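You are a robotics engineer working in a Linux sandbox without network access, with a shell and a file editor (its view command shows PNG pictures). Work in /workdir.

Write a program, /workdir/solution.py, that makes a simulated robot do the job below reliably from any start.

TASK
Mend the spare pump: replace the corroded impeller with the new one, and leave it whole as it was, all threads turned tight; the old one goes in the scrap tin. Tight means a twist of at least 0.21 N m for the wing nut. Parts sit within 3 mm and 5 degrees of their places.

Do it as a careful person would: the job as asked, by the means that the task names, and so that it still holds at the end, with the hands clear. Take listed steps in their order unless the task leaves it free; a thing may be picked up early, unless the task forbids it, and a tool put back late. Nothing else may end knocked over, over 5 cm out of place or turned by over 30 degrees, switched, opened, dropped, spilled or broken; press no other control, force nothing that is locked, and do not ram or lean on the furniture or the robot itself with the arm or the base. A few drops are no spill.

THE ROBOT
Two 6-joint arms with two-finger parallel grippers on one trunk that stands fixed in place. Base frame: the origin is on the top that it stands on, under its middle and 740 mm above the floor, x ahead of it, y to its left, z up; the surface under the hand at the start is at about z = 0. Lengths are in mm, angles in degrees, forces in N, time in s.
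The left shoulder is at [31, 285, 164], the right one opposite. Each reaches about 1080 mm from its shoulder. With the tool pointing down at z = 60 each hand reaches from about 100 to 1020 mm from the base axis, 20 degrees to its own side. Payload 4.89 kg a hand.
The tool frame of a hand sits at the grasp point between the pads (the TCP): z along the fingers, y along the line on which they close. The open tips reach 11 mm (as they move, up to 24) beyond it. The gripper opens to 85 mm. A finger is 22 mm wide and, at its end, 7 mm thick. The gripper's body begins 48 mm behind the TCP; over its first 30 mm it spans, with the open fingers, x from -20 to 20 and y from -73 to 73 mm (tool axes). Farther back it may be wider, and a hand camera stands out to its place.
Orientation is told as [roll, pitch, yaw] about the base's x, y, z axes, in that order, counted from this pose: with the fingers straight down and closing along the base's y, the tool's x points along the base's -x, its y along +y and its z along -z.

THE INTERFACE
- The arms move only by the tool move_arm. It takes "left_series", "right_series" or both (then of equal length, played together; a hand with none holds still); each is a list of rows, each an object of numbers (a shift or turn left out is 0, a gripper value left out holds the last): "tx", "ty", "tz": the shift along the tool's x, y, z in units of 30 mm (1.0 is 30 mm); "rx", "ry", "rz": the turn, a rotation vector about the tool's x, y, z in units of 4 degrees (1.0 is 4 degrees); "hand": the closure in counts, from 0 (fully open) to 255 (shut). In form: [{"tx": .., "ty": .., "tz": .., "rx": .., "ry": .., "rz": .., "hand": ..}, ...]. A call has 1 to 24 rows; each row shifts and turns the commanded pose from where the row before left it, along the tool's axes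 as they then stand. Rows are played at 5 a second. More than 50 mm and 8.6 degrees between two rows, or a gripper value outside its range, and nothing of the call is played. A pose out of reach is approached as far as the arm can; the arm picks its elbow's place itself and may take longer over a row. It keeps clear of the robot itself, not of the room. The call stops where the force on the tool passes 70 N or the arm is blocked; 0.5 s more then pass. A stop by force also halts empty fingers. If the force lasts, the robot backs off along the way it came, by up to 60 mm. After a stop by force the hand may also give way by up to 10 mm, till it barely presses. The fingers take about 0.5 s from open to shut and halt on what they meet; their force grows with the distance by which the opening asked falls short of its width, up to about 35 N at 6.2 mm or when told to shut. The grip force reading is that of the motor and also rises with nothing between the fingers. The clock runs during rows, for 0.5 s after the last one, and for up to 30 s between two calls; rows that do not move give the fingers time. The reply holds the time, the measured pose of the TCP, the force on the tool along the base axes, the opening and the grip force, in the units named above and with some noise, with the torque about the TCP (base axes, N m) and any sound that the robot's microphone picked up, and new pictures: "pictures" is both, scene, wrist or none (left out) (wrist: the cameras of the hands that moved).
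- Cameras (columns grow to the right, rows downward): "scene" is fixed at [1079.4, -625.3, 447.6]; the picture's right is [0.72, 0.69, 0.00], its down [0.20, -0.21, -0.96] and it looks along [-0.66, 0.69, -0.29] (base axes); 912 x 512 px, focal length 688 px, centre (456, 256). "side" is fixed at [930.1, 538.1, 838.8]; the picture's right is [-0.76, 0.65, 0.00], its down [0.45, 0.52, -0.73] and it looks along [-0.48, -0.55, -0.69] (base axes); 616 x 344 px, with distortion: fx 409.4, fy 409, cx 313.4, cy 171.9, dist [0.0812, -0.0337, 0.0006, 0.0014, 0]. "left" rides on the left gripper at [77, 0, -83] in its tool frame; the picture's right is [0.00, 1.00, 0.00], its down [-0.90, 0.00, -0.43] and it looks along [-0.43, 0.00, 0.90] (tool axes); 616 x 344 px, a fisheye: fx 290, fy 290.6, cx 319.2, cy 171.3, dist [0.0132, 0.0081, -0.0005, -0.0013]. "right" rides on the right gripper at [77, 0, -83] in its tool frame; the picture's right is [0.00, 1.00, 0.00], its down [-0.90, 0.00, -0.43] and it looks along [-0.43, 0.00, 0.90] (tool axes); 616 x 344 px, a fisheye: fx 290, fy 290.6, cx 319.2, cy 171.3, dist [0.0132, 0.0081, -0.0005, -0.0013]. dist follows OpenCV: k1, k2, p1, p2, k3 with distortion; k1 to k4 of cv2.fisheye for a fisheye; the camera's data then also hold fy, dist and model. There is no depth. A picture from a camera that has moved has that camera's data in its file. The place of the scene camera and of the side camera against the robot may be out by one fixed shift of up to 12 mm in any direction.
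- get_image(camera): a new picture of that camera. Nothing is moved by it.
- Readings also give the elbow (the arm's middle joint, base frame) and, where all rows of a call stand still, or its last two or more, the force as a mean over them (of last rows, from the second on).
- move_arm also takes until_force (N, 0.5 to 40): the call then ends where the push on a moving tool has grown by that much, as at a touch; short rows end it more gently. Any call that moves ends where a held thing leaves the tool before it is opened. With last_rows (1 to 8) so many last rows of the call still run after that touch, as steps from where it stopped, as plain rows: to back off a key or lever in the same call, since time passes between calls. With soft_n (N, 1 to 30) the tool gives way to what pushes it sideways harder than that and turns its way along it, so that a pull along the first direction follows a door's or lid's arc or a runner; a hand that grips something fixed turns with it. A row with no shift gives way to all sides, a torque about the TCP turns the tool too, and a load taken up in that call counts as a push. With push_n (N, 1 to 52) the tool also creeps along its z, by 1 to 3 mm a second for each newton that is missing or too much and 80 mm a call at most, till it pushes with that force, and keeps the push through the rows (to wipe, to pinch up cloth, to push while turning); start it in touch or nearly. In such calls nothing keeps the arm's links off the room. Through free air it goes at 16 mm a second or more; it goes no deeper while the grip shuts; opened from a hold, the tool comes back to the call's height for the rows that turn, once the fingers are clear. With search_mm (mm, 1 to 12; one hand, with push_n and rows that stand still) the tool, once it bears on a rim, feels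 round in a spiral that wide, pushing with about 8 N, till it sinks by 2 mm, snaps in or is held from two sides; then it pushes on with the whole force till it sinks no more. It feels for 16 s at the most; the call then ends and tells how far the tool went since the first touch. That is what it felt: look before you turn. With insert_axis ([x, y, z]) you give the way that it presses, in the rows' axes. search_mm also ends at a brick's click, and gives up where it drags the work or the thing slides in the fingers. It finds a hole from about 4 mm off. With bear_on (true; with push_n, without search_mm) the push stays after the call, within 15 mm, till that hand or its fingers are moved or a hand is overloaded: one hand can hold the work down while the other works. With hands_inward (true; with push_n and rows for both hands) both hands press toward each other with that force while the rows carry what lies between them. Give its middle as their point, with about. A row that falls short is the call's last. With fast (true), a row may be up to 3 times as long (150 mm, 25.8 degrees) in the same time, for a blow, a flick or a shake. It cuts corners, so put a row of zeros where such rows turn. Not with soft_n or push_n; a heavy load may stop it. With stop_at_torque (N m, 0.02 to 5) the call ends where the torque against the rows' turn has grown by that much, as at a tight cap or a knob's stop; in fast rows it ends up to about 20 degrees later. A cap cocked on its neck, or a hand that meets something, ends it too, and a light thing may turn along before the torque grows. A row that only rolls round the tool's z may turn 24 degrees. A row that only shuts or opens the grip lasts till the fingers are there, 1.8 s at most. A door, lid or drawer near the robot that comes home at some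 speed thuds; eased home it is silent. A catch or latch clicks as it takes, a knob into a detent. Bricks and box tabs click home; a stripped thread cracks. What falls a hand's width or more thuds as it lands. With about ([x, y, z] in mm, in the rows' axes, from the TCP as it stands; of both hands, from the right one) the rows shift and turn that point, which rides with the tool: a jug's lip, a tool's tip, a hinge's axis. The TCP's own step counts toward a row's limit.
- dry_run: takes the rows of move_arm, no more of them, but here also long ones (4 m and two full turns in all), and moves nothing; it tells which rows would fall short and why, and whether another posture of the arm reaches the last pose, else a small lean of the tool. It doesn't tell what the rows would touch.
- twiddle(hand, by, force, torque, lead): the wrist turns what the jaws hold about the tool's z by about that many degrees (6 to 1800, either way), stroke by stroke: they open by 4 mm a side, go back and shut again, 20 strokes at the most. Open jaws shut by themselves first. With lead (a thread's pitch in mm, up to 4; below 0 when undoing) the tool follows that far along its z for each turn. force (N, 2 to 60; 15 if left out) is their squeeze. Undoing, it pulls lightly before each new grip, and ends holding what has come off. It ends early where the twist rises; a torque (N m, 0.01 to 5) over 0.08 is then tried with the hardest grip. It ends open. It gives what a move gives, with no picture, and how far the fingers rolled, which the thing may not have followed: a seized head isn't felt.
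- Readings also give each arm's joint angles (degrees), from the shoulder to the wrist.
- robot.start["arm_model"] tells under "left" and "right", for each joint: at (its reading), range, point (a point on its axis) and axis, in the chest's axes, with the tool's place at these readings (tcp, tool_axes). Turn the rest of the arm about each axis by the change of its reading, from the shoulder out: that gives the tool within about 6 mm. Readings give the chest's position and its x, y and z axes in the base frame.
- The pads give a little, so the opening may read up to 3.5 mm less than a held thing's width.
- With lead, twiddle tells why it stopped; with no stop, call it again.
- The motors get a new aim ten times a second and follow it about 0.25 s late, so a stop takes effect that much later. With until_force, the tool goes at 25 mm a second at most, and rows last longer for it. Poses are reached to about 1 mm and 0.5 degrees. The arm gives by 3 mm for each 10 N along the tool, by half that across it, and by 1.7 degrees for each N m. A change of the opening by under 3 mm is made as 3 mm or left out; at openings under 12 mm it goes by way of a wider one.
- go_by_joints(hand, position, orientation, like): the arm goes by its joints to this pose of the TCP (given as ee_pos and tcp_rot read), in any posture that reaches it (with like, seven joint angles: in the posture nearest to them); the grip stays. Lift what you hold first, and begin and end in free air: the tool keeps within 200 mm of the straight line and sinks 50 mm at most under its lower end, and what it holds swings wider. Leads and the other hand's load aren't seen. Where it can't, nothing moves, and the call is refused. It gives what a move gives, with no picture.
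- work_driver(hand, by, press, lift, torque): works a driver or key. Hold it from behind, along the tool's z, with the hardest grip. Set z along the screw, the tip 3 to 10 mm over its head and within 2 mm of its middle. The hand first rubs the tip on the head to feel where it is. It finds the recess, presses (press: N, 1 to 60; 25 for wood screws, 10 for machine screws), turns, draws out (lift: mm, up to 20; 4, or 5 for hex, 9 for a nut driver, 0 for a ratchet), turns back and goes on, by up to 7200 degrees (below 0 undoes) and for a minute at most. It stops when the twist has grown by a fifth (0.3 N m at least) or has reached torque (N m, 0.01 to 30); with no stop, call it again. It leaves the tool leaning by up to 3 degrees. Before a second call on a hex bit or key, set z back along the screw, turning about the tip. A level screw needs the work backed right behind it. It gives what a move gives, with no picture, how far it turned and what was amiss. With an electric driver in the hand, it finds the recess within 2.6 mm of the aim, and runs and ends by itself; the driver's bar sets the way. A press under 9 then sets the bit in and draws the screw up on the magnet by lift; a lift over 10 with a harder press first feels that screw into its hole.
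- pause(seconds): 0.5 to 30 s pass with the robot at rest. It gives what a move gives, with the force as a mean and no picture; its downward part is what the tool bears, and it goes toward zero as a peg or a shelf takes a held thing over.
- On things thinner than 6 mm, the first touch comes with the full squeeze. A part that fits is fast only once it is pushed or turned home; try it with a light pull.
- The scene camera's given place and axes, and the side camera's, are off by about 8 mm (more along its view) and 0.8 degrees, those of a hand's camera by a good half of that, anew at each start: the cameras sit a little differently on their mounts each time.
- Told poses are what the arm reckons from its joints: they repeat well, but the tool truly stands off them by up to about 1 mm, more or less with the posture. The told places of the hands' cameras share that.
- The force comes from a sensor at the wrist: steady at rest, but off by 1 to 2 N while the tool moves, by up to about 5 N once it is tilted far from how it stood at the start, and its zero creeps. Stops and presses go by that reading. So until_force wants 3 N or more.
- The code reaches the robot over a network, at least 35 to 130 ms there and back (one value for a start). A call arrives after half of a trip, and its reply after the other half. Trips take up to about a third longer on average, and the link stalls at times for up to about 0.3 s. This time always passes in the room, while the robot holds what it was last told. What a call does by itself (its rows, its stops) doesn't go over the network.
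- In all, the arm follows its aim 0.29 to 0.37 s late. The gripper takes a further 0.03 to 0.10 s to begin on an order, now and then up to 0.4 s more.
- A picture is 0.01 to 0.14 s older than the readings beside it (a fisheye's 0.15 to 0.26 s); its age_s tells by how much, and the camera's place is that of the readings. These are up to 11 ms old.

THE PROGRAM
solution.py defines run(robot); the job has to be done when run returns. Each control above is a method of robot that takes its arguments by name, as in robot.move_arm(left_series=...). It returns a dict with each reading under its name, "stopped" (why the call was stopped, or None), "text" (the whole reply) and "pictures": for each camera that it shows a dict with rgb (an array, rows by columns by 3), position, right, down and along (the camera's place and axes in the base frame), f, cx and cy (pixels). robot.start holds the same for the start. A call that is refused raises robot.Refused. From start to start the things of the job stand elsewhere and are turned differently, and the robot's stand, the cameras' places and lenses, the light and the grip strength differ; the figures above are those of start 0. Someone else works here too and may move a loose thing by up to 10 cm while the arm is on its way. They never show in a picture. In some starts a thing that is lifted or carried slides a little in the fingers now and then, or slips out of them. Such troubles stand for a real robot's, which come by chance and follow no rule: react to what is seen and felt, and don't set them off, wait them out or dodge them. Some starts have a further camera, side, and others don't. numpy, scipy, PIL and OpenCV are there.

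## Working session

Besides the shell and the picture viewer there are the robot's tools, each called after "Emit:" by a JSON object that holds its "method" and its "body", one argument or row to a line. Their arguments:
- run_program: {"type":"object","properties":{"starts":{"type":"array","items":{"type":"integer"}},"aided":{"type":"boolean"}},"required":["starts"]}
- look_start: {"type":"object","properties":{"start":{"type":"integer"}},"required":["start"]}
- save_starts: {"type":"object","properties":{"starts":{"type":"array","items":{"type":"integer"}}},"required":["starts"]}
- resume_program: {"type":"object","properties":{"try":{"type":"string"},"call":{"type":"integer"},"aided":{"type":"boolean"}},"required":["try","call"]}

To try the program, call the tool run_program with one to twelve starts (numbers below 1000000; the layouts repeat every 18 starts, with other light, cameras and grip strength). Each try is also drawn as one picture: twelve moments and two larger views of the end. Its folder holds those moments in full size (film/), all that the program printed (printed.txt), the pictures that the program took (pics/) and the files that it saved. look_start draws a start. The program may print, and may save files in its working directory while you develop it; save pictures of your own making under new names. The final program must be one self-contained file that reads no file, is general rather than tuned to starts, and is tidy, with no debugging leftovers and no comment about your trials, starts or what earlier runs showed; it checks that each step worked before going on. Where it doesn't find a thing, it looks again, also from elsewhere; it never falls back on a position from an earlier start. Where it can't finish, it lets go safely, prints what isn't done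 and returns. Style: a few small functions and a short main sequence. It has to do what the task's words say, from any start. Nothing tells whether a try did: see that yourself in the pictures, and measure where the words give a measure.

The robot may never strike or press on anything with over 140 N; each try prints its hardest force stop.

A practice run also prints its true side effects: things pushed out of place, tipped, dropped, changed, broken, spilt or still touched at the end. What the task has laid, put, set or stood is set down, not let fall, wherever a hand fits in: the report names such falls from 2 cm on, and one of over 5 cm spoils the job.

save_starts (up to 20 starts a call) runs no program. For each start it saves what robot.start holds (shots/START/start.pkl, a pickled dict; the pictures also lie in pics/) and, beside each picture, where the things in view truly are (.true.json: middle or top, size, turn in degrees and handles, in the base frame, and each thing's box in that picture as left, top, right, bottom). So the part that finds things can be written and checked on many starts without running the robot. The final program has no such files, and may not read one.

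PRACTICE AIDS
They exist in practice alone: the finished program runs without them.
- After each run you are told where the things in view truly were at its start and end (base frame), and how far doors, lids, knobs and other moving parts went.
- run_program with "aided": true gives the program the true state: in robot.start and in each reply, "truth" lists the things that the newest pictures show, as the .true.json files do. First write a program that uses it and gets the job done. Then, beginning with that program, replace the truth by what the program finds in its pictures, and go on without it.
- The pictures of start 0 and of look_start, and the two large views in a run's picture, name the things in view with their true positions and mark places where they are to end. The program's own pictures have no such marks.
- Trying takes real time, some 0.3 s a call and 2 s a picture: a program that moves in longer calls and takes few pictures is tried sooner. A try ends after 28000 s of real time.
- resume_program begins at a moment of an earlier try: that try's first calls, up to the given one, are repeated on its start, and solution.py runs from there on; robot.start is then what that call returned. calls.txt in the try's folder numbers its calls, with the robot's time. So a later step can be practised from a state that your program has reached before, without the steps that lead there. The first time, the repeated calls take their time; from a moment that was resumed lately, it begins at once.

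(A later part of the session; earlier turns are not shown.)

```bash
cd /workdir/w; wc -l main.py; sed -n 1,420p main.py
```

```text
1100 main.py
"""Replaces the impeller of the spare pump.

Things are found by laying edge models of them over the pictures of the hand cameras.
Lengths are in mm and angles in degrees. A pose is a 4 x 4 matrix in the base frame. A thing's
frame lies in the middle of its foot; a hand's lies at the TCP, z up the wrist, camera towards -x.
"""
from dataclasses import dataclass
from itertools import product

import cv2
import numpy as np
from numpy.linalg import inv, norm
from scipy.ndimage import maximum_filter, uniform_filter
from scipy.optimize import least_squares
from scipy.spatial import ConvexHull
from scipy.spatial.transform import Rotation

BOARD_TOP = 9.0
PUMP_TOP = 154.0
STUD = 60.0  # from the pump's axis
PITCH = 1.25
TIGHT = 0.45  # N m, twice what is asked
OFFSET = 133.3  # of a hand from its arm's plane
WRIST = 168.0  # roll either way from the arm's heading
FAIR = 0.7  # the least quality of a fit that is believed
FLAT = (5, 5, 0, 0, 0, 10)  # how a thing may differ from a guess: x, y, z, roll, pitch, yaw
FREE = (5, 5, 5, 10, 10, 10)
BITES = ((0, 7.5), (0, 3), (4, 4), (-4, 4), (8, 3), (-8, 3))  # how far the fingertips lie beside and beyond a spot


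class Mishap(Exception):
    """A part is not where it should be; it has to be found and taken again."""


class GiveUp(Exception):
    """The job can't be finished."""


# Geometry

def frame(x=0.0, y=0.0, z=0.0, roll=0.0, pitch=0.0, yaw=0.0):
    pose = np.eye(4)
    pose[:3, :3] = Rotation.from_euler("xyz", [roll, pitch, yaw], degrees=True).as_matrix()
    pose[:3, 3] = x, y, z
    return pose


def apply(pose, points):
    return np.asarray(points) @ pose[:3, :3].T + pose[:3, 3]


def wrap(angle):
    return (angle + 180) % 360 - 180


def yaw_of(pose):
    return np.degrees(np.arctan2(pose[1, 0] - pose[0, 1], pose[0, 0] + pose[1, 1]))


def tilt_of(pose):
    return np.degrees(np.arccos(np.clip(pose[2, 2], -1, 1)))


def lattice(*spans):
    return np.stack(np.meshgrid(*spans, indexing="ij"), -1)


def rod(radius, low, high, x=0.0):
    angles = np.radians(np.arange(0, 360, 10 if radius > 8 else 20))
    return [(x + radius * np.cos(a), radius * np.sin(a), z) for a in angles for z in (low, high)]


def at_studs(radius, low, high):
    return [rod(radius, low, high, x) for x in (STUD, -STUD)]


def box(x, y, low, high):
    return lattice((-x, x), (-y, y), (low, high)).reshape(-1, 3)


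def blocked(planes, points, eye):
    """Whether the sight lines from the points to the eye pass through a convex solid."""
    start = points @ planes[:, :3].T + planes[:, 3] + 0.15
    end = planes[:, :3] @ eye + planes[:, 3] + 0.15
    cross = start / (start - end + 1e-12)
    enter = np.where(start > end, cross, 0).max(1)
    leave = np.where(start < end, cross, 1).min(1)
    return np.maximum(enter, 0) < np.minimum(leave, 1)


class Shape:
    """Convex solids of one colour, with points spread along their edges; a share of these shows in a picture."""

    def __init__(self, colour, size, share, *solids):
        self.colour, self.size, self.share, self.solids = colour, size, share, solids
        self.planes, rows = [], []
        for corners in map(np.array, solids):
            hull = ConvexHull(corners)
            self.planes.append(np.unique(hull.equations.round(5), axis=0))
            for (face, k), other in np.ndenumerate(hull.neighbors):
                sides = hull.equations[[face, other], :3]
                if other > face and sides[0] @ sides[1] < 0.999:
                    a, b = corners[np.delete(hull.simplices[face], k)]
                    count = max(1, round(norm(b - a) / (1 + size / 35)))
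                    rows += [[a + (b - a) * (i + 0.5) / count, (b - a) / norm(b - a), *sides] for i in range(count)]
        self.points, self.tangents, *self.sides = np.array(rows).transpose(1, 0, 2)
        self.sharp = (self.sides[0] * self.sides[1]).sum(1) < 0.6
        self.middle = np.array([0, 0, self.points[:, 2].max() / 2])
        radii = norm(self.points[:, :2], axis=1)
        self.radius, self.waist = radii.max(), self.points[radii > 0.9 * radii.max(), 2].mean()

    def lowest(self, pose):
        return apply(pose, self.points)[:, 2].min()

    def at(self, pose):
        """The planes of the solids in the base frame."""
        return [planes @ inv(pose) for planes in self.planes]


# What the things look like. A colour is the middle and the spread of log(red / green) and log(blue / green).

GREY, RED, PINE = (-0.08, 0.08, 0.09, 0.11), (0.72, 0.03, 0.35, 0.2), (0.1, -0.35, 0.15, 0.13)
BRASS, GREEN, ORANGE = (0.2, -1.2, 0.35, 0.65), (-0.48, -0.11, 0.2, 0.15), (0.48, -0.55, 0.22, 0.35)
STEEL = None  # mirrors its surroundings

LID = [rod(47.2, 0, 6), rod(19, 6, 30.5) + rod(17.5, 31, 32), box(58, 9, 0.3, 5.7),
       *at_studs(10.5, 0, 6), *at_studs(3.9, -0.1, 6.1)]
PORTS = [apply(frame(z=97, pitch=90, yaw=yaw), rod(*size))
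         for yaw in (60, 120) for size in ((13.5, 40, 70), (16, 70, 78))]
BODY = [box(74.3, 74.3, 0, 8), rod(51.5, 8, 83), rod(47.2, 83, 122), apply(frame(y=-53), box(30, 8, 25, 62)), *PORTS,
        box(58, 9.7, 109.3, 121.7), *at_studs(10.5, 109, 122), *at_studs(2.4, 122, 135)]
WINGS = [[(side * x, y, z) for y in (-1.7, 1.7)
          for x, z in ((6.3, 4), (9, 4), (16.8, 13), (16.2, 22), (12.6, 22), (6.3, 13))] for side in (1, -1)]
WHEEL = [rod(33.2, 0, 3), rod(12, 3, 20), rod(4.4, -0.1, 20.1)]
FITTED_LID = [apply(frame(z=122), solid) for solid in LID]

PUMP_OPEN = Shape(GREY, 100, 0.65, *BODY, *[rod(radius, 121, 122.1) for radius in (42.1, 39.4, 35.4)])
PUMP_COVERED = Shape(GREY, 100, 0.58, *BODY, *FITTED_LID)
PUMP_WHOLE = Shape(GREY, 100, 0.58, *BODY, *FITTED_LID, *at_studs(8.5, 128, 141), *at_studs(3.2, 128, 141.1))
COVER = Shape(GREY, 80, 0.66, *LID)
NUT = Shape(STEEL, 20, 0.5, rod(8.5, 0, 13), rod(3.2, -0.1, 13.1), *WINGS)
RETAINER = Shape(ORANGE, 17, 0.64, rod(8.3, 0, 14.4), rod(4.6, -0.1, 10))
NEW_IMPELLER, OLD_IMPELLER = Shape(BRASS, 60, 0.6, *WHEEL), Shape(GREEN, 60, 0.6, *WHEEL)
TIN = Shape(RED, 150, 0.52, [*box(73.5, 69.5, 0, 32), *box(69.5, 73.5, 0, 32)])
BOARD = Shape(PINE, 280, 0.65, box(140, 150, 0, BOARD_TOP))

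# The tilts and spins at which a fallen part may lie, in groups that look alike.
ANYHOW = [(tilts, [0]) for tilts in ((0, 20, 40), (60, 80, 100, 120), (140, 160, 180))]
LIES = {NUT: [([0], [0]), ([90], [-23, 23]), ([60, 122], [0])], RETAINER: [([0], [0]), ([90], [0])]}


@dataclass(eq=False)
class Thing:
    name: str
    shape: Shape
    pose: np.ndarray = None


@dataclass(eq=False)
class Part(Thing):
    home: np.ndarray = None  # its place in the pump's frame
    height: float = 0.0  # of the TCP over its foot in a proper grip
    width: float = 0.0  # between the jaws
    opening: float = 0.0
    holds: tuple = ()  # for rough grips: x, z and yaw of a spot on it, its width there, least and most pitch
    spins: tuple = tuple(range(0, 360, 15))  # the hand's yaws against it that make a proper grip
    threaded: bool = False
    held: np.ndarray = None  # its pose in the hand's frame
    rough: bool = False  # held just to be stood up or scrapped
    misses: int = 0


# Seeing

def fingertip(opening):
    """How far the fingers reach beyond the TCP."""
    return np.interp(opening, (45, 60, 85), (23.5, 21, 10.5))


class View:
    """One picture of a hand camera."""

    def __init__(self, picture, hand, opening, mount):
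        self.picture, self.mount, self.weights = picture, mount, {}
        self.free = np.ones(picture["rgb"].shape[:2], np.float32)
        self.told = np.eye(4)
        self.told[:3] = np.transpose([picture[key] for key in ("right", "down", "along", "position")])
        self.rgb = cv2.GaussianBlur(picture["rgb"].astype(np.float32), (0, 0), 0.7)
        logs = np.log(self.rgb + 4)
        self.tint = logs[..., [0, 2]] - logs[..., [1]]
        self.tint -= np.median(self.tint[-40:, 110:180], axis=(0, 1))  # a black finger gives the colour cast
        root = 24 * np.sqrt(self.rgb + 10)
        vivid = 2 * root - root.mean(2, keepdims=True)
        self.gx, self.gy = (cv2.Sobel(vivid, -1, *order, scale=1 / 8) for order in ((1, 0), (0, 1)))
        xx, yy, xy = (self.gx ** 2).sum(2), (self.gy ** 2).sum(2), (self.gx * self.gy).sum(2)
        energy = xx + yy + 4 * np.median(xx + yy) + 4
        self.grain = np.dstack([xx - yy, 2 * xy]) / energy[..., None]
        profile = ((-1, 0), (8, 0), (19, 18), (49, 75), (-1, 75))
        self.screens = [ConvexHull(apply(hand, [(x, side * (opening / 2 + y), z - fingertip(opening) - 0.5)
                                                for x in (-12, 12) for y, z in profile])).equations for side in (1, -1)]

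    @property
    def camera(self):
        return self.told @ frame(*self.mount)

    def project(self, points):
        q, lens = apply(inv(self.camera), points), self.picture
        radius = np.hypot(q[..., 0], q[..., 1]) + 1e-9
        angle = np.arctan2(radius, q[..., 2])
        scale = angle * (1 + angle ** 2 * np.polyval(lens["dist"][::-1], angle ** 2)) / radius
        return q[..., :2] * scale[..., None] * (lens["f"], lens["fy"]) + (lens["cx"], lens["cy"])

    def hide(self, shape, pose):
        """Notes that a known thing stands in the way; its foot plate may have things lying on it."""
        for pixel in self.edges(shape, pose)[1].round().astype(int):
            cv2.circle(self.grain, pixel, 3, 0, -1)
        self.screens += shape.at(pose)
        for corners in shape.solids[1:]:
            cv2.fillConvexPoly(self.free, cv2.convexHull(self.project(apply(pose, corners)).astype(np.int32)), 0)

    def paint(self, colour):
        """How well each pixel fits the colour; steel shows by differing from what lies round it."""
        if colour is STEEL:
            odd = norm(self.rgb - cv2.medianBlur(self.rgb.astype(np.uint8), 31), axis=2) ** 2
            return odd / (odd + 900)
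        return 1 / (1 + (((self.tint - colour[:2]) / colour[2:]) ** 2).sum(2).astype(np.float32) ** 2)

    def favour(self, colour):
        """Full weight for edges beside the colour, half for others."""
        if colour not in self.weights:
            self.weights[colour] = 0.5 + 0.5 * cv2.dilate(cv2.blur(self.paint(colour), (3, 3)), np.ones((7, 7)))
        return self.weights[colour]

    def edges(self, shape, pose):
        """The shape's edge points that should show, their pixels, and their normals in the picture."""
        eye = apply(inv(pose), self.camera[:3, 3])
        a, b = (((eye - shape.points) * side).sum(1) > 0 for side in shape.sides)
        shown = np.flatnonzero((a != b) | (a & shape.sharp))
        for planes in shape.planes + [screen @ pose for screen in self.screens]:
            shown = shown[~blocked(planes, shape.points[shown], eye)]
        points = shape.points[shown]
        pixels = self.project(apply(pose, points))
        along = self.project(apply(pose, points + 0.1 * shape.tangents[shown])) - pixels
        normals = along[:, ::-1] * (1, -1) / (norm(along, axis=1, keepdims=True) + 1e-9)
        inside = ((pixels > 3) & (pixels < np.array(self.rgb.shape[1::-1]) - 4)).all(1)
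        return points[inside], pixels[inside], normals[inside]

    def snap(self, pixels, normals, reach):
        """For each point the picture's nearest edge of like direction, and how clear that is."""
        steps = np.linspace(-reach, reach, 41)
        lines = pixels[:, None] + normals[:, None] * steps[:, None]
        gx, gy = sample(self.gx, lines), sample(self.gy, lines)
        nx, ny = normals.T[:, :, None, None]
        across, along = norm(gx * nx + gy * ny, axis=2), norm(gx * ny - gy * nx, axis=2)
        peaks = across == maximum_filter(across, (1, 3), mode="constant", cval=1e9)
        clear = np.maximum(across - 1.5 * along, 0) * peaks
        clear /= clear + 4
        best = np.arange(len(pixels)), (clear * np.exp(-(steps / reach) ** 2)).argmax(1)
        return lines[best], clear[best]


def sample(image, pixels):
    return cv2.remap(image, pixels.astype(np.float32), None, cv2.INTER_LINEAR)


def showing(views, shape, pose):
    return [(view, *edges) for view in views for edges in [view.edges(shape, pose)] if len(edges[0])]


def hits(views, shape, pose):
    """How well the pictures bear out each edge point of the shape; about 1 on average for the true pose."""
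    scores = [np.zeros(20)]
    for view, _, pixels, normals in showing(views, shape, pose):
        found, clear = view.snap(pixels, normals, 2.0)
        near = np.exp(-((found - pixels) ** 2).sum(1) / 2)
        score = np.minimum(2 * clear, 1) * near * sample(view.favour(shape.colour), pixels[None])[0]
        scores.append(score[np.unique(pixels // 2, axis=0, return_index=True)[1]])
    return np.concatenate(scores) / shape.share


def quality(views, shape, pose):
    return hits(views, shape, pose).mean()


def evidence(views, shape, pose):
    """How far the hits stand out from chance, so that a half-hidden fit counts for less; nil under the bench."""
    found = hits(views, shape, pose)
    return (found - 0.45).sum() / np.sqrt(len(found)) * (shape.lowest(pose) > -4)


def refine(views, shape, pose, slack, yaw=0.0, mount=None):
    """Moves the pose (and the camera's mount, if given) till the shape's edges lie on the pictures'."""
    pivot = frame(*apply(pose, shape.middle), yaw=yaw)
    spread = np.r_[slack, np.repeat((4, 0.5), 3) * (mount is not None)]
    change, free = np.r_[np.zeros(6), np.zeros(6) if mount is None else mount], spread > 0

    def moved(values):
        change[free] = values
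        if mount is not None:
            mount[:] = change[6:]
        return pivot @ frame(*change[:6]) @ inv(pivot) @ pose

    def misses(values, pairs):
        now = moved(values)
        return np.concatenate([((view.project(apply(now, points)) - found) * normals).sum(1) * clear
                               for view, points, normals, found, clear in pairs] + [values / spread[free]])

    values = change[free]
    for reach in (4, 3, 2, 1.5) if mount is None else (8, 6, 4, 3, 2, 2, 1.5):
        pairs = [(view, points, normals, *view.snap(pixels, normals, reach))
                 for view, points, pixels, normals in showing(views, shape, moved(values))]
        values = least_squares(misses, values, args=(pairs,), loss="cauchy", f_scale=reach / 5, max_nfev=12).x
    return moved(values)


def sweep(views, shape, poses, reach, yaw=0.0, blur=1.0):
    """Shifts each pose to where it fits best within reach (x, y, z) and gives them, the best first."""
    step = blur * min(norm(view.camera[:3, 3] - apply(poses[0], shape.middle)) for view in views) / 110
    grains = {view: cv2.GaussianBlur(view.grain, (0, 0), blur) for view in views}
    spans = [step * np.arange(-round(r / step), round(r / step) + 1) for r in reach]
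    shifts = apply(frame(yaw=yaw), lattice(*spans).reshape(-1, 3))
    tried = []
    for pose in poses:
        total, count = np.zeros(len(shifts)), 20
        for view, points, _, normals in showing(views, shape, pose):
            some = slice(None, None, 1 + len(points) // 100)
            nx, ny = normals[some].T
            pixels = view.project(apply(pose, points[some]) + shifts[:, None])
            alike = (sample(grains[view], pixels) * np.transpose([nx * nx - ny * ny, 2 * nx * ny])).sum(2)
            total += (alike * sample(view.favour(shape.colour), pixels)).mean(1) * len(points)
            count += len(points)
        tried.append((total.max() / np.sqrt(count), frame(*shifts[total.argmax()]) @ pose))
    return [pose for _, pose in sorted(tried, key=lambda pair: -pair[0])]


def match(views, shape, poses, reach, slack=FLAT, yaw=0.0):
    """The quality and the pose of the best fit near any of the poses."""
    fits = [refine(views, shape, pose, slack, yaw) for pose in sweep(views, shape, poses, reach, yaw)[:3]]
    return max(((quality(views, shape, pose), pose) for pose in fits), key=lambda pair: pair[0])


def patches(views, shape, middle, reach, heights):
    """Points where the views agree on a patch of the shape's colour and size, the clearest first."""
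    span = np.arange(-reach, reach, shape.size / 6)
    grid = lattice(middle[0] + span, middle[1] + span, heights)
    total, seen = 0, 0.3
    for view in views:
        pixels = view.project(grid).reshape(len(span), -1, 2)
        brightness = view.rgb.max(2)
        exposed = view.free * (brightness > 45) * ((brightness < 252) | (shape.colour is STEEL))
        total, seen = total + sample(view.paint(shape.colour) * exposed, pixels), seen + sample(exposed, pixels)
    share = (total / seen).reshape(grid.shape[:3])
    contrast = uniform_filter(share, (5, 5, 1)) - uniform_filter(share, (11, 11, 1))
    peaks = contrast == maximum_filter(contrast, 5)
    return grid[peaks][np.argsort(-contrast[peaks])]


def spun(pose, angles):
    return [pose @ frame(yaw=angle) for angle in angles]


def sight(views, thing, reach=12, turn=12):
    """Whether the thing shows about where it is believed to be; if so its pose is updated."""
    score, pose = match(views, thing.shape, spun(thing.pose, range(-turn, turn + 1, 6)), (reach, reach, 0))
    if score > FAIR:
        thing.pose = pose
    return score > FAIR


def spot_upright(views, thing, middle, reach, foot=0.0):
    """Looks for a thing that stands on a known level."""
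    shape = thing.shape
    top = foot + min(2 * shape.middle[2], 128)
    for x, y, _ in patches(views, shape, middle, reach, [top])[:3]:
        poses = spun(frame(x, y, foot), range(0, 360, 6))
        score, pose = match(views, shape, poses, (15 + shape.size / 6,) * 2 + (0,))
        if score > FAIR:
            thing.pose = pose
            return True
    return False


def best_fit(views, shape, poses):
    return max((refine(views, shape, pose, FREE) for pose in poses), key=lambda pose: evidence(views, shape, pose))


def tumbled(views, shape, point):
    """The best fit of a shape that lies anyhow near a point, sought from coarse to fine and either way up."""
    spins, blur, ways = range(0, 180, 15) if shape in (NUT, COVER) else [0], max(1, shape.size / 20), []
    for lies in LIES.get(shape, ANYHOW):
        poses = [frame(*point, roll=tilt, yaw=yaw) @ frame(*-shape.middle, yaw=spin)
                 for tilt, spin, yaw in product(*lies, range(0, 360, 12 if shape in LIES else 24))]
        poses = sweep(views, shape, poses, (5 + shape.size / 4,) * 3, blur=blur)[:3]
        if shape not in LIES:
            poses = [pose @ frame(0, 0, 0, *lean) for pose in poses for lean in product((-9, 0, 9), repeat=2)]
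            poses = sweep(views, shape, poses, (2 + shape.size / 10,) * 3, blur=blur / 2)[:1]
        pose = best_fit(views, shape, poses)
        ways += [pose, pose @ frame(z=2 * shape.waist, roll=180)]
    return best_fit(views, shape, [sweep(views, shape, spun(way, spins), (3, 3, 3))[0] for way in ways])


def steadied(views, part, pose):
    """The pose, or rather one that rests on a known level or stands upright there, if that fits nearly as well."""
    low = part.shape.lowest(pose)
    level = min((part.home[2, 3], BOARD_TOP, 0), key=lambda z: abs(z - low))
    ways = [(1, pose), (1.15, frame(z=level - low) @ pose)]
    ways += [(trust, frame(*pose[:2, 3], z, yaw=yaw_of(pose)))
             for trust, z in ((1.2, pose[2, 3]), (1.4, level)) if tilt_of(pose) < 12]
    fits = [(trust, refine(views, part.shape, way, FLAT)) for trust, way in ways]
    return max(fits, key=lambda fit: fit[0] * evidence(views, part.shape, fit[1]))[1]


def spot_fallen(views, part, middle, reach, bench):
    """Looks for a part that may lie anyhow, on the bench or on top of the pump."""
    shape, pump = part.shape, bench.pump
    high = patches(views, shape, pump.pose[:3, 3], 70, (122, 130, 138, 146))
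    for view in views:
        view.hide(pump.shape, pump.pose @ frame(z=-12 * (part in (bench.old, bench.new))))
    low = patches(views, shape, middle, reach, (8, 16, 24, 32))
    twins = [apply(other.pose, shape.middle) for other in bench.parts if other.shape is shape and other is not part]
```

```bash
cd /workdir/w; sed -n 420,800p main.py
```

```text
    twins = [apply(other.pose, shape.middle) for other in bench.parts if other.shape is shape and other is not part]
    for point in (*low[:1], *high[:2], *low[1:8 if shape is NUT else 3]):
        pose = tumbled(views, shape, point)
        if evidence(views, shape, pose) > 5 and all(norm(apply(pose, shape.middle) - twin) > 14 for twin in twins):
            part.pose = max(spun(steadied(views, part, pose), (0, 180)), key=lambda way: way[:3, 0] @ part.pose[:3, 0])
            return True
    return False


# Moving

def pose_of(aim):
    """An aim is x, y, z, a lean (a level rotation vector) and a yaw that is not wrapped."""
    pose = frame(*aim[:3])
    pose[:3, :3] = Rotation.from_rotvec([*aim[3:5], 0], degrees=True).as_matrix()
    return pose @ frame(yaw=aim[5])


def aim_of(pose, near):
    yaw = near + wrap(yaw_of(pose) - near)
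    lean = Rotation.from_matrix((pose @ frame(yaw=-yaw))[:3, :3]).as_rotvec(degrees=True)
    return np.array([*pose[:3, 3], *lean[:2], yaw])


def shifted(aim, dz=0.0, turn=0.0):
    return aim + (0, 0, dz, 0, 0, turn)


def rows_between(start, goal, count):
    gap, flip = goal - start, np.array([-1, 1, -1])
    for i in range(count):
        move = inv(pose_of(start + gap * i / count)) @ pose_of(start + gap * (i + 1) / count)
        shift, spin = move[:3, 3] * flip / 30, Rotation.from_matrix(move[:3, :3]).as_rotvec(degrees=True) * flip / 4
        yield dict(zip(("tx", "ty", "tz", "rx", "ry", "rz"), np.r_[shift, spin].round(8).tolist()))


def count_rows(gap, step):
    turn = 8 if gap[:5].any() else 22.6
    return int(np.ceil(max(norm(gap[:3]) / step, (norm(gap[3:5]) + abs(gap[5])) / turn, 1)))


class Arm:
    def __init__(self, robot, name):
        self.robot, self.name, self.reply = robot, name, robot.start
        self.side = 1 if name == "left" else -1
        self.base = np.array(robot.start["arm_model"][name]["point"][0][:2])
        self.mount = np.zeros(6)
        self.part = None
        self.aim = self.measured()
        self.start_heading = self.heading(self.aim)

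    def read(self, key):
        return self.reply[f"{self.name}_{key}"]

    @property
    def pose(self):
        return frame(*self.read("ee_pos"), *self.read("tcp_rot"))

    @property
    def width(self):
        return self.read("gripper_width")

    @property
    def push(self):
        return self.read("contact_force")[2]

    def measured(self):
        joints = self.read("joint angles")
        return aim_of(self.pose, self.side * (joints[6] - joints[0]))

    def heading(self, point):
        """The hand's yaw at a point when the wrist is in the middle of its roll."""
        x, y = point[:2] - self.base
        return np.degrees(np.arctan2(y, x) + self.side * np.arcsin(min(OFFSET / np.hypot(x, y), 1)))

    def aim_at(self, pose, roll=0.0):
        """The aim for a pose, with the wrist's roll as near to the given one as can be."""
        return aim_of(pose, self.heading(pose[:3, 3]) + roll)

    def roll_for(self, pose):
        return wrap(yaw_of(pose) - self.heading(pose[:3, 3]))

    def wrist(self, pose):
        """The middles of the wrist's two joints and of the forearm's end."""
        outer = apply(pose, (0, 0, 242))
        across = frame(yaw=self.heading(outer))[:3, 1]
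        inner = outer + 100 * np.cross(pose[:3, 2], across) / norm(np.cross(pose[:3, 2], across))
        return np.array([outer, inner, inner + OFFSET * self.side * across])

    def reaches(self, path):
        rows = [row for start, goal in zip(path, path[1:]) for row in rows_between(start, goal, 6)]
        return "fall short" not in self.robot.dry_run(**{f"{self.name}_series": rows})["text"]

    def go(self, *goals, step=40.0, **guards):
        """Goes through aims, and openings of the jaws. Tells whether it was stopped on the way."""
        rows, start, end = [], self.aim, self.aim
        for goal in goals:
            if np.isscalar(goal):
                rows.append({"hand": 255 * (1 - goal / 85)})
            else:
                rows, end = rows + list(rows_between(end, goal, count_rows(goal - end, step))), goal
        for first in range(0, len(rows), 24):
            self.reply = self.robot.move_arm(**{f"{self.name}_series": rows[first:first + 24]}, **guards)
            if self.reply["stopped"]:
                break
        stopped = self.reply["stopped"]
        if stopped and guards and len(goals) == 1:
            gap = end - start
            end = start + gap * np.clip((self.measured() - start) @ gap / (gap @ gap + 1e-9), 0, 1)
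        self.aim = self.measured() if stopped and not guards else end
        if self.part and (self.width < 2 or "left the tool" in str(stopped)):
            part, self.part = self.part, None
            back = (start - self.aim)[:2]  # the hand has gone on a little since
            part.pose = frame(*back * min(1, 70 / (norm(back) + 1))) @ self.pose @ part.held
            raise Mishap(f"the {part.name} slipped out")
        return bool(stopped)

    def settle(self):
        """Comes to rest in free air and brings the aim in line with where the hand is."""
        self.reply = self.robot.pause(seconds=0.5)
        error = self.measured() - self.aim
        self.aim = self.aim + error * (1 if norm(error) > 1.5 else 0.4)

    def look(self):
        self.settle()
        picture = self.robot.get_image(camera=self.name)["pictures"][self.name]
        return View(picture, self.pose, self.width, self.mount)

    def past_load(self, view):
        view.screens += self.part.shape.at(self.pose @ self.part.held) if self.part else []
        return view

    def let_go(self, opening=None):
        """Opens the jaws and draws back along the fingers."""
        part, self.part = self.part, None
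        if part:
            part.pose = self.pose @ part.held
        self.go(opening or min(self.width + 20, 76))
        self.go(aim_of(pose_of(self.aim) @ frame(z=32), self.aim[5]))

    def park(self):
        """Draws the hand in and up without swinging the shoulder outwards."""
        x, y, _ = apply(frame(*self.base, yaw=self.start_heading), (280, -OFFSET * self.side, 0))
        self.go(np.r_[self.aim[:2], max(self.aim[2], 380), self.aim[3:]], np.array([x, y, 580, 0, 0, self.start_heading]))


class Bench:
    """What is known of the things of the job."""

    def __init__(self):
        self.pump, self.board, self.tin = Thing("pump", PUMP_WHOLE), Thing("board", BOARD), Thing("scrap tin", TIN)
        wings, hub = (0, 15, 90, 33.5, -180, 180), (0, 13, 0, 23.5, -45, 45)
        barrel, rim = [(0, z, 0, 17, -180, 180) for z in (7, 2.5)], (0, 1.5, 0, 66, -180, 180)
        knob, ear = [(0, 22, yaw, 38, -60, 60) for yaw in (0, 90)], (-63, 3, 90, 21, -180, 0)
        self.nuts = [Part("wing nut", NUT, None, frame(x, 0, 128), 26.5, 16.5, 46, (wings, barrel[0]), (0, 180), True)
                     for x in (STUD, -STUD)]
        self.cover = Part("cover", COVER, None, frame(z=122), 36, 38, 60, (*knob, ear), (90, 270))
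        self.retainer = Part("shaft retainer", RETAINER, None, frame(z=132), 28, 17, 35, barrel)
        self.old = Part("corroded impeller", OLD_IMPELLER, None, frame(z=112), 31.5, 23.5, 42, (hub, rim))
        self.new = Part("new impeller", NEW_IMPELLER, None, frame(z=112), 31.5, 23.5, 42, (hub, rim))
        self.parts = [*self.nuts, self.cover, self.retainer, self.old, self.new]

    def others(self, part):
        return [other for other in self.parts if other is not part and other.pose is not None]

    def by_pump(self, points, within=175):
        return norm(np.array(points)[..., :2] - self.pump.pose[:2, 3], axis=-1).min() < within

    def is_home(self, part):
        off = inv(self.pump.pose @ part.home) @ part.pose
        return norm(off[:3, 3]) < 3.5 and tilt_of(off) < 4

    def in_tin(self, pose):
        return abs(apply(inv(self.tin.pose), pose[:3, 3]) - (0, 0, -20)).max() < 50


def route(bench, arm, goal):
    """The way up, across and down to an aim, high enough for the hand and its load to clear what lies between."""
    if norm(goal[:2] - arm.aim[:2]) < 12 and norm(goal[3:] - arm.aim[3:]) < 30:
        return [goal]
    part, line = arm.part, np.linspace(arm.aim[:2], goal[:2], 30)
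    hang = 24 if not part else norm(apply(part.held, part.shape.points), axis=1).max() if part.rough else part.height
    level = (PUMP_TOP if bench.by_pump(line) or norm([goal[3:5], arm.aim[3:5]]) > 10 else 45) + 16 + hang
    level = max(level, min(arm.aim[2], goal[2]), min(max(arm.aim[2], goal[2]), 380) if not part else 0)
    return [np.r_[aim[:2], max(aim[2], level), 0, 0, aim[5]] for aim in (arm.aim, goal)] + [goal]


def travel(bench, arm, goal, opening=None):
    for _ in range(2):
        stopped = arm.go(*route(bench, arm, goal)[:-1], *([opening] if opening else []), goal)
        if not stopped and norm(arm.measured()[:3] - goal[:3]) < 8:
            return
        arm.settle()
    raise GiveUp(f"the {arm.name} arm can't get to {goal[:3].round()}")


def look_from(bench, arm, point, z, roll=0.0, ahead=0.0, aside=0.0):
    """A view from a hand over a point, with the wrist rolled and the hand set off in its own frame."""
    pose = frame(*point[:2], z, yaw=arm.heading(point) + roll) @ frame(ahead, aside)
    travel(bench, arm, arm.aim_at(pose, roll), None if arm.part else 85)
    return arm.past_load(arm.look())


# Finding

def find_pump(bench, arms):
    """Surveys the bench from the parked hands and gives each hand's views."""
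    views = {arm: [] for arm in arms}
    for arm in arms:
        arm.park()
    for roll in (0, -70, 70):
        for arm in arms:
            arm.go(np.r_[arm.aim[:5], arm.start_heading + roll])
            views[arm].append(arm.look())
        if any(spot_upright([views[arm][-1]], bench.pump, (450, 0), 400) for arm in arms):
            return views
    raise GiveUp("the pump is not to be seen")


def calibrate(bench, arm):
    """Finds how the hand's camera sits on its mount, from views of the pump from four sides."""
    pump, views, shifts = bench.pump, [], []
    if not spot_upright([look_from(bench, arm, pump.pose[:3, 3], 330)], pump, pump.pose[:3, 3], 200):
        hunt(bench, arm, pump)
    for roll, z, ahead, aside in ((135, 280, 0, -70), (45, 200, 20, 45), (-45, 200, 20, -45), (-135, 260, 0, 70)):
        views.append(look_from(bench, arm, pump.pose[:3, 3], z, roll, ahead, aside))
        shifts.append(match(views[-1:], pump.shape, [pump.pose], (24, 24, 15), (5, 5, 5, 0, 0, 3))[1][:3, 3])
    system = np.vstack([np.c_[np.eye(3)[:, :2], -view.told[:3, :3]] for view in views])
    x, y, *arm.mount[:3] = np.linalg.lstsq(system, np.concatenate(shifts), rcond=None)[0]
    pump.pose = refine(views, pump.shape, frame(x, y, yaw=yaw_of(pump.pose)), FLAT, mount=arm.mount)
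    if quality(views, pump.shape, pump.pose) < FAIR:
        raise GiveUp(f"the {arm.name} camera's views of the pump don't agree")
    return views


def find_board(bench, arm, views):
    """Looks for the board's outline wherever it would bear the new impeller."""
    place = bench.new.pose[:3, 3]
    for roll in (0, 90, -90):
        views = views + [look_from(bench, arm, place, 420, roll)]
        poses = sweep(views[-1:], BOARD, spun(frame(*place[:2]), range(0, 180, 4)), (170, 170, 0))
        score, bench.board.pose = match(views, BOARD, poses[:6], (10, 10, 0))
        if score > FAIR:
            return
    raise GiveUp("the board is not to be seen")


def find_standing(bench, arm, views, thing, foot=0.0):
    """Finds a thing near the pump in the views at hand, else in new ones from higher up."""
    middle = bench.pump.pose[:3, 3]
    for roll in (0, 110, -110, None):
        if spot_upright(views, thing, middle, 520, foot):
            return
        if roll is not None:
            views = views[-2:] + [look_from(bench, arm, middle, 420, roll)]
    raise GiveUp(f"the {thing.name} is not to be seen")


def hunt(bench, arm, thing):
    """Looks for a thing that has been moved or has fallen: round its last place, round the pump, then farther off."""
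    last, pump, board = (each.pose[:3, 3] for each in (thing, bench.pump, bench.board))
    views, near = [], 230 if bench.by_pump(last) else 130
    for middle, z, reach, turn in ((last, near, 150, 0), (pump, 230, 150, 30), (last, 330, 280, 0), (board, 230, 220, 30)):
        views = views[-4:] + [look_from(bench, arm, middle, z, roll + turn, -40) for roll in (135, 45, -45, -135)]
        if isinstance(thing, Part):
            if spot_fallen(views, thing, middle, reach, bench):
                return
        elif sight(views, thing) or spot_upright(views, thing, middle, reach + 150):
            return
    raise GiveUp(f"the {thing.name} is lost")


def locate(bench, arm, thing, above=55):
    """Looks at a thing from above, and hunts for it if it is no longer there."""
    top = apply(thing.pose, thing.shape.points)[:, 2].max()
    top = max(top, PUMP_TOP * bench.by_pump(thing.pose[:3, 3], 150))
    view = look_from(bench, arm, thing.pose[:3, 3], top + above, ahead=15)
    if not sight([view], thing, 25, 90 if thing.shape is NUT else 12):
        hunt(bench, arm, thing)


def check(bench, arm, part, foot):
    """Looks at a part that has just been let go, expected upright with its foot at a point."""
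    part.pose = frame(*foot, yaw=yaw_of(part.pose))
    if not sight([arm.look()], part, 6, 30):
        hunt(bench, arm, part)


# Taking and laying

def hand_points(opening):
    """Points over the fingers, the gripper's body, the camera and the wrist, with a little to spare."""
    tip, side = fingertip(opening), np.array([[1, 1, 1], [1, -1, 1]])[:, None]
    finger = [(x, opening / 2 + y, z - tip) for x in (-11, 0, 11) for z in range(0, 72, 6)
              for y in (-1, 9 if z < 15 else 12 + z / 2)]
    return np.vstack([(side * finger).reshape(-1, 3),
                      lattice((-24, 24), range(-76, 77, 19), (46, 78)).reshape(-1, 3),
                      lattice((-105, -80, -55), (-30, 0, 30), (60, 105)).reshape(-1, 3),
                      *[rod(52, z, z + 25)[::3] for z in range(80, 280, 50)]])


def is_clear(bench, arm, part, pose, opening, floor):
    """Whether the open hand gets to a pose, from above and then along its fingers, without meeting anything."""
    path = [arm.aim, *route(bench, arm, arm.aim_at(pose @ frame(z=32))), arm.aim_at(pose)]
    way = [*np.linspace(*path[-3:-1], 7), *np.linspace(*path[-2:], 3)]
    points = np.vstack([apply(pose_of(aim), hand_points(opening)) for aim in way])
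    things = [bench.pump, *bench.others(part), *[bench.tin] * (not bench.in_tin(frame(*pose[:2, 3])))]
    if points[:, 2].min() < floor or abs(arm.roll_for(pose)) > WRIST or any(
            ((points @ planes[:, :3].T + planes[:, 3]).max(1) < -2.6).any()
            for thing in things for planes in thing.shape.at(thing.pose)):
        return False
    return tilt_of(pose) < 2 or (all(joint[2] > 75 + PUMP_TOP * bench.by_pump(joint, 140) for joint in arm.wrist(pose))
                                 and arm.reaches(path))


def strain(arm, pose):
    """How awkward a pose is; a wrist that leans back towards the robot may meet the leaflet."""
    inwards = max(0, 480 - norm(arm.wrist(pose)[0, :2]))
    return abs(arm.roll_for(pose)) / 20 + tilt_of(pose) * (0.5 + inwards / 100)


def righting(part, held):
    """The tilt that is left, and the hand's pitch, that stand a held part most nearly upright on a board."""
    def fault(turn):
        fall = part.shape.lowest(turn @ held) - apply(turn, hand)[:, 2].min()
        return tilt_of(turn @ held) + 12 * max(0, fall - part.shape.size / 15)

    hand = hand_points(part.width)
    return min((fault(frame(pitch=pitch)), pitch) for pitch in range(-60, 61, 5))


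def proper_grips(part):
    """Grips from its top: (cost, the hand's pose in the part's frame, width, opening)."""
    return [(0, frame(z=part.height, yaw=spin), part.width, part.opening) for spin in part.spins]


def rough_grips(part, to_stand):
    """Grips from any side; on a part that lies aslant the jaws close as level as the hold allows."""
    level = np.degrees(np.arctan2(part.pose[2, 1], part.pose[2, 0]))
    for (x, z, yaw, width, least, most), (ahead, depth) in product(part.holds, BITES):
        play = 28 * (x == 0 and 20 < tilt_of(part.pose) < 160)
        yaws = {round(yaw + spin + np.clip(wrap(2 * (level - yaw - spin)) / 2, -play, play)) for spin in part.spins}
        for pitch in range(least, most + 1, 15):
            grip = frame(x, 0, z, pitch=pitch) @ frame(ahead, 0, fingertip(width) - depth)
            cost = 2 * to_stand * max(righting(part, inv(grip))[0], 30) - 5 * depth
            for turn, spare in product(yaws, (16, 7)):
                yield cost - 2 * spare, frame(yaw=turn) @ grip, width, width + spare


def choose_grip(bench, arm, part):
    """The best clear grip, a proper one if can be; after misses chance has a say."""
    luck = np.random.default_rng(part.misses)
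    for part.rough, grips in ((False, proper_grips(part)), (True, rough_grips(part, part is not bench.old))):
        grips = [way for way in grips if tilt_of(part.pose @ way[1]) < 66]
        grips.sort(key=lambda way: way[0] + strain(arm, part.pose @ way[1]) + 25 * part.misses * luck.random())
        for _, grip, width, opening in grips:
            if is_clear(bench, arm, part, part.pose @ grip, opening, part.shape.lowest(part.pose)):
                return grip, width, opening
    raise GiveUp(f"the {part.name} lies where the hand can't take it")


def approach(bench, arm, part, grip, opening, roll=0.0):
    """Brings the open fingers round the part, with a last look at it on the way."""
    travel(bench, arm, arm.aim_at(part.pose @ grip @ frame(z=32), roll), opening)
    if not sight([arm.look()], part, 6, 0) and not part.rough and part.misses < 2:
        raise Mishap(f"the {part.name} is not where it was")
    if len(part.spins) > 2 and tilt_of(grip) < 1:
        grip = frame(yaw=yaw_of(inv(part.pose @ grip) @ pose_of(arm.aim))) @ grip
    goal = aim_of(part.pose @ grip, arm.aim[5])
    arm.go(aim_of(part.pose @ grip @ frame(z=24), arm.aim[5]))
    if arm.go(goal, step=5, until_force=6) and norm(arm.aim[:3] - goal[:3]) > 4:
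        arm.let_go(opening)
        raise Mishap(f"the fingers met something over the {part.name}")


def pick(bench, arm, part):
    """Grips the part where it lies and lifts it clear."""
    grip, width, opening = choose_grip(bench, arm, part)
    part.misses += 1
    approach(bench, arm, part, grip, opening)
    arm.go(0)
```

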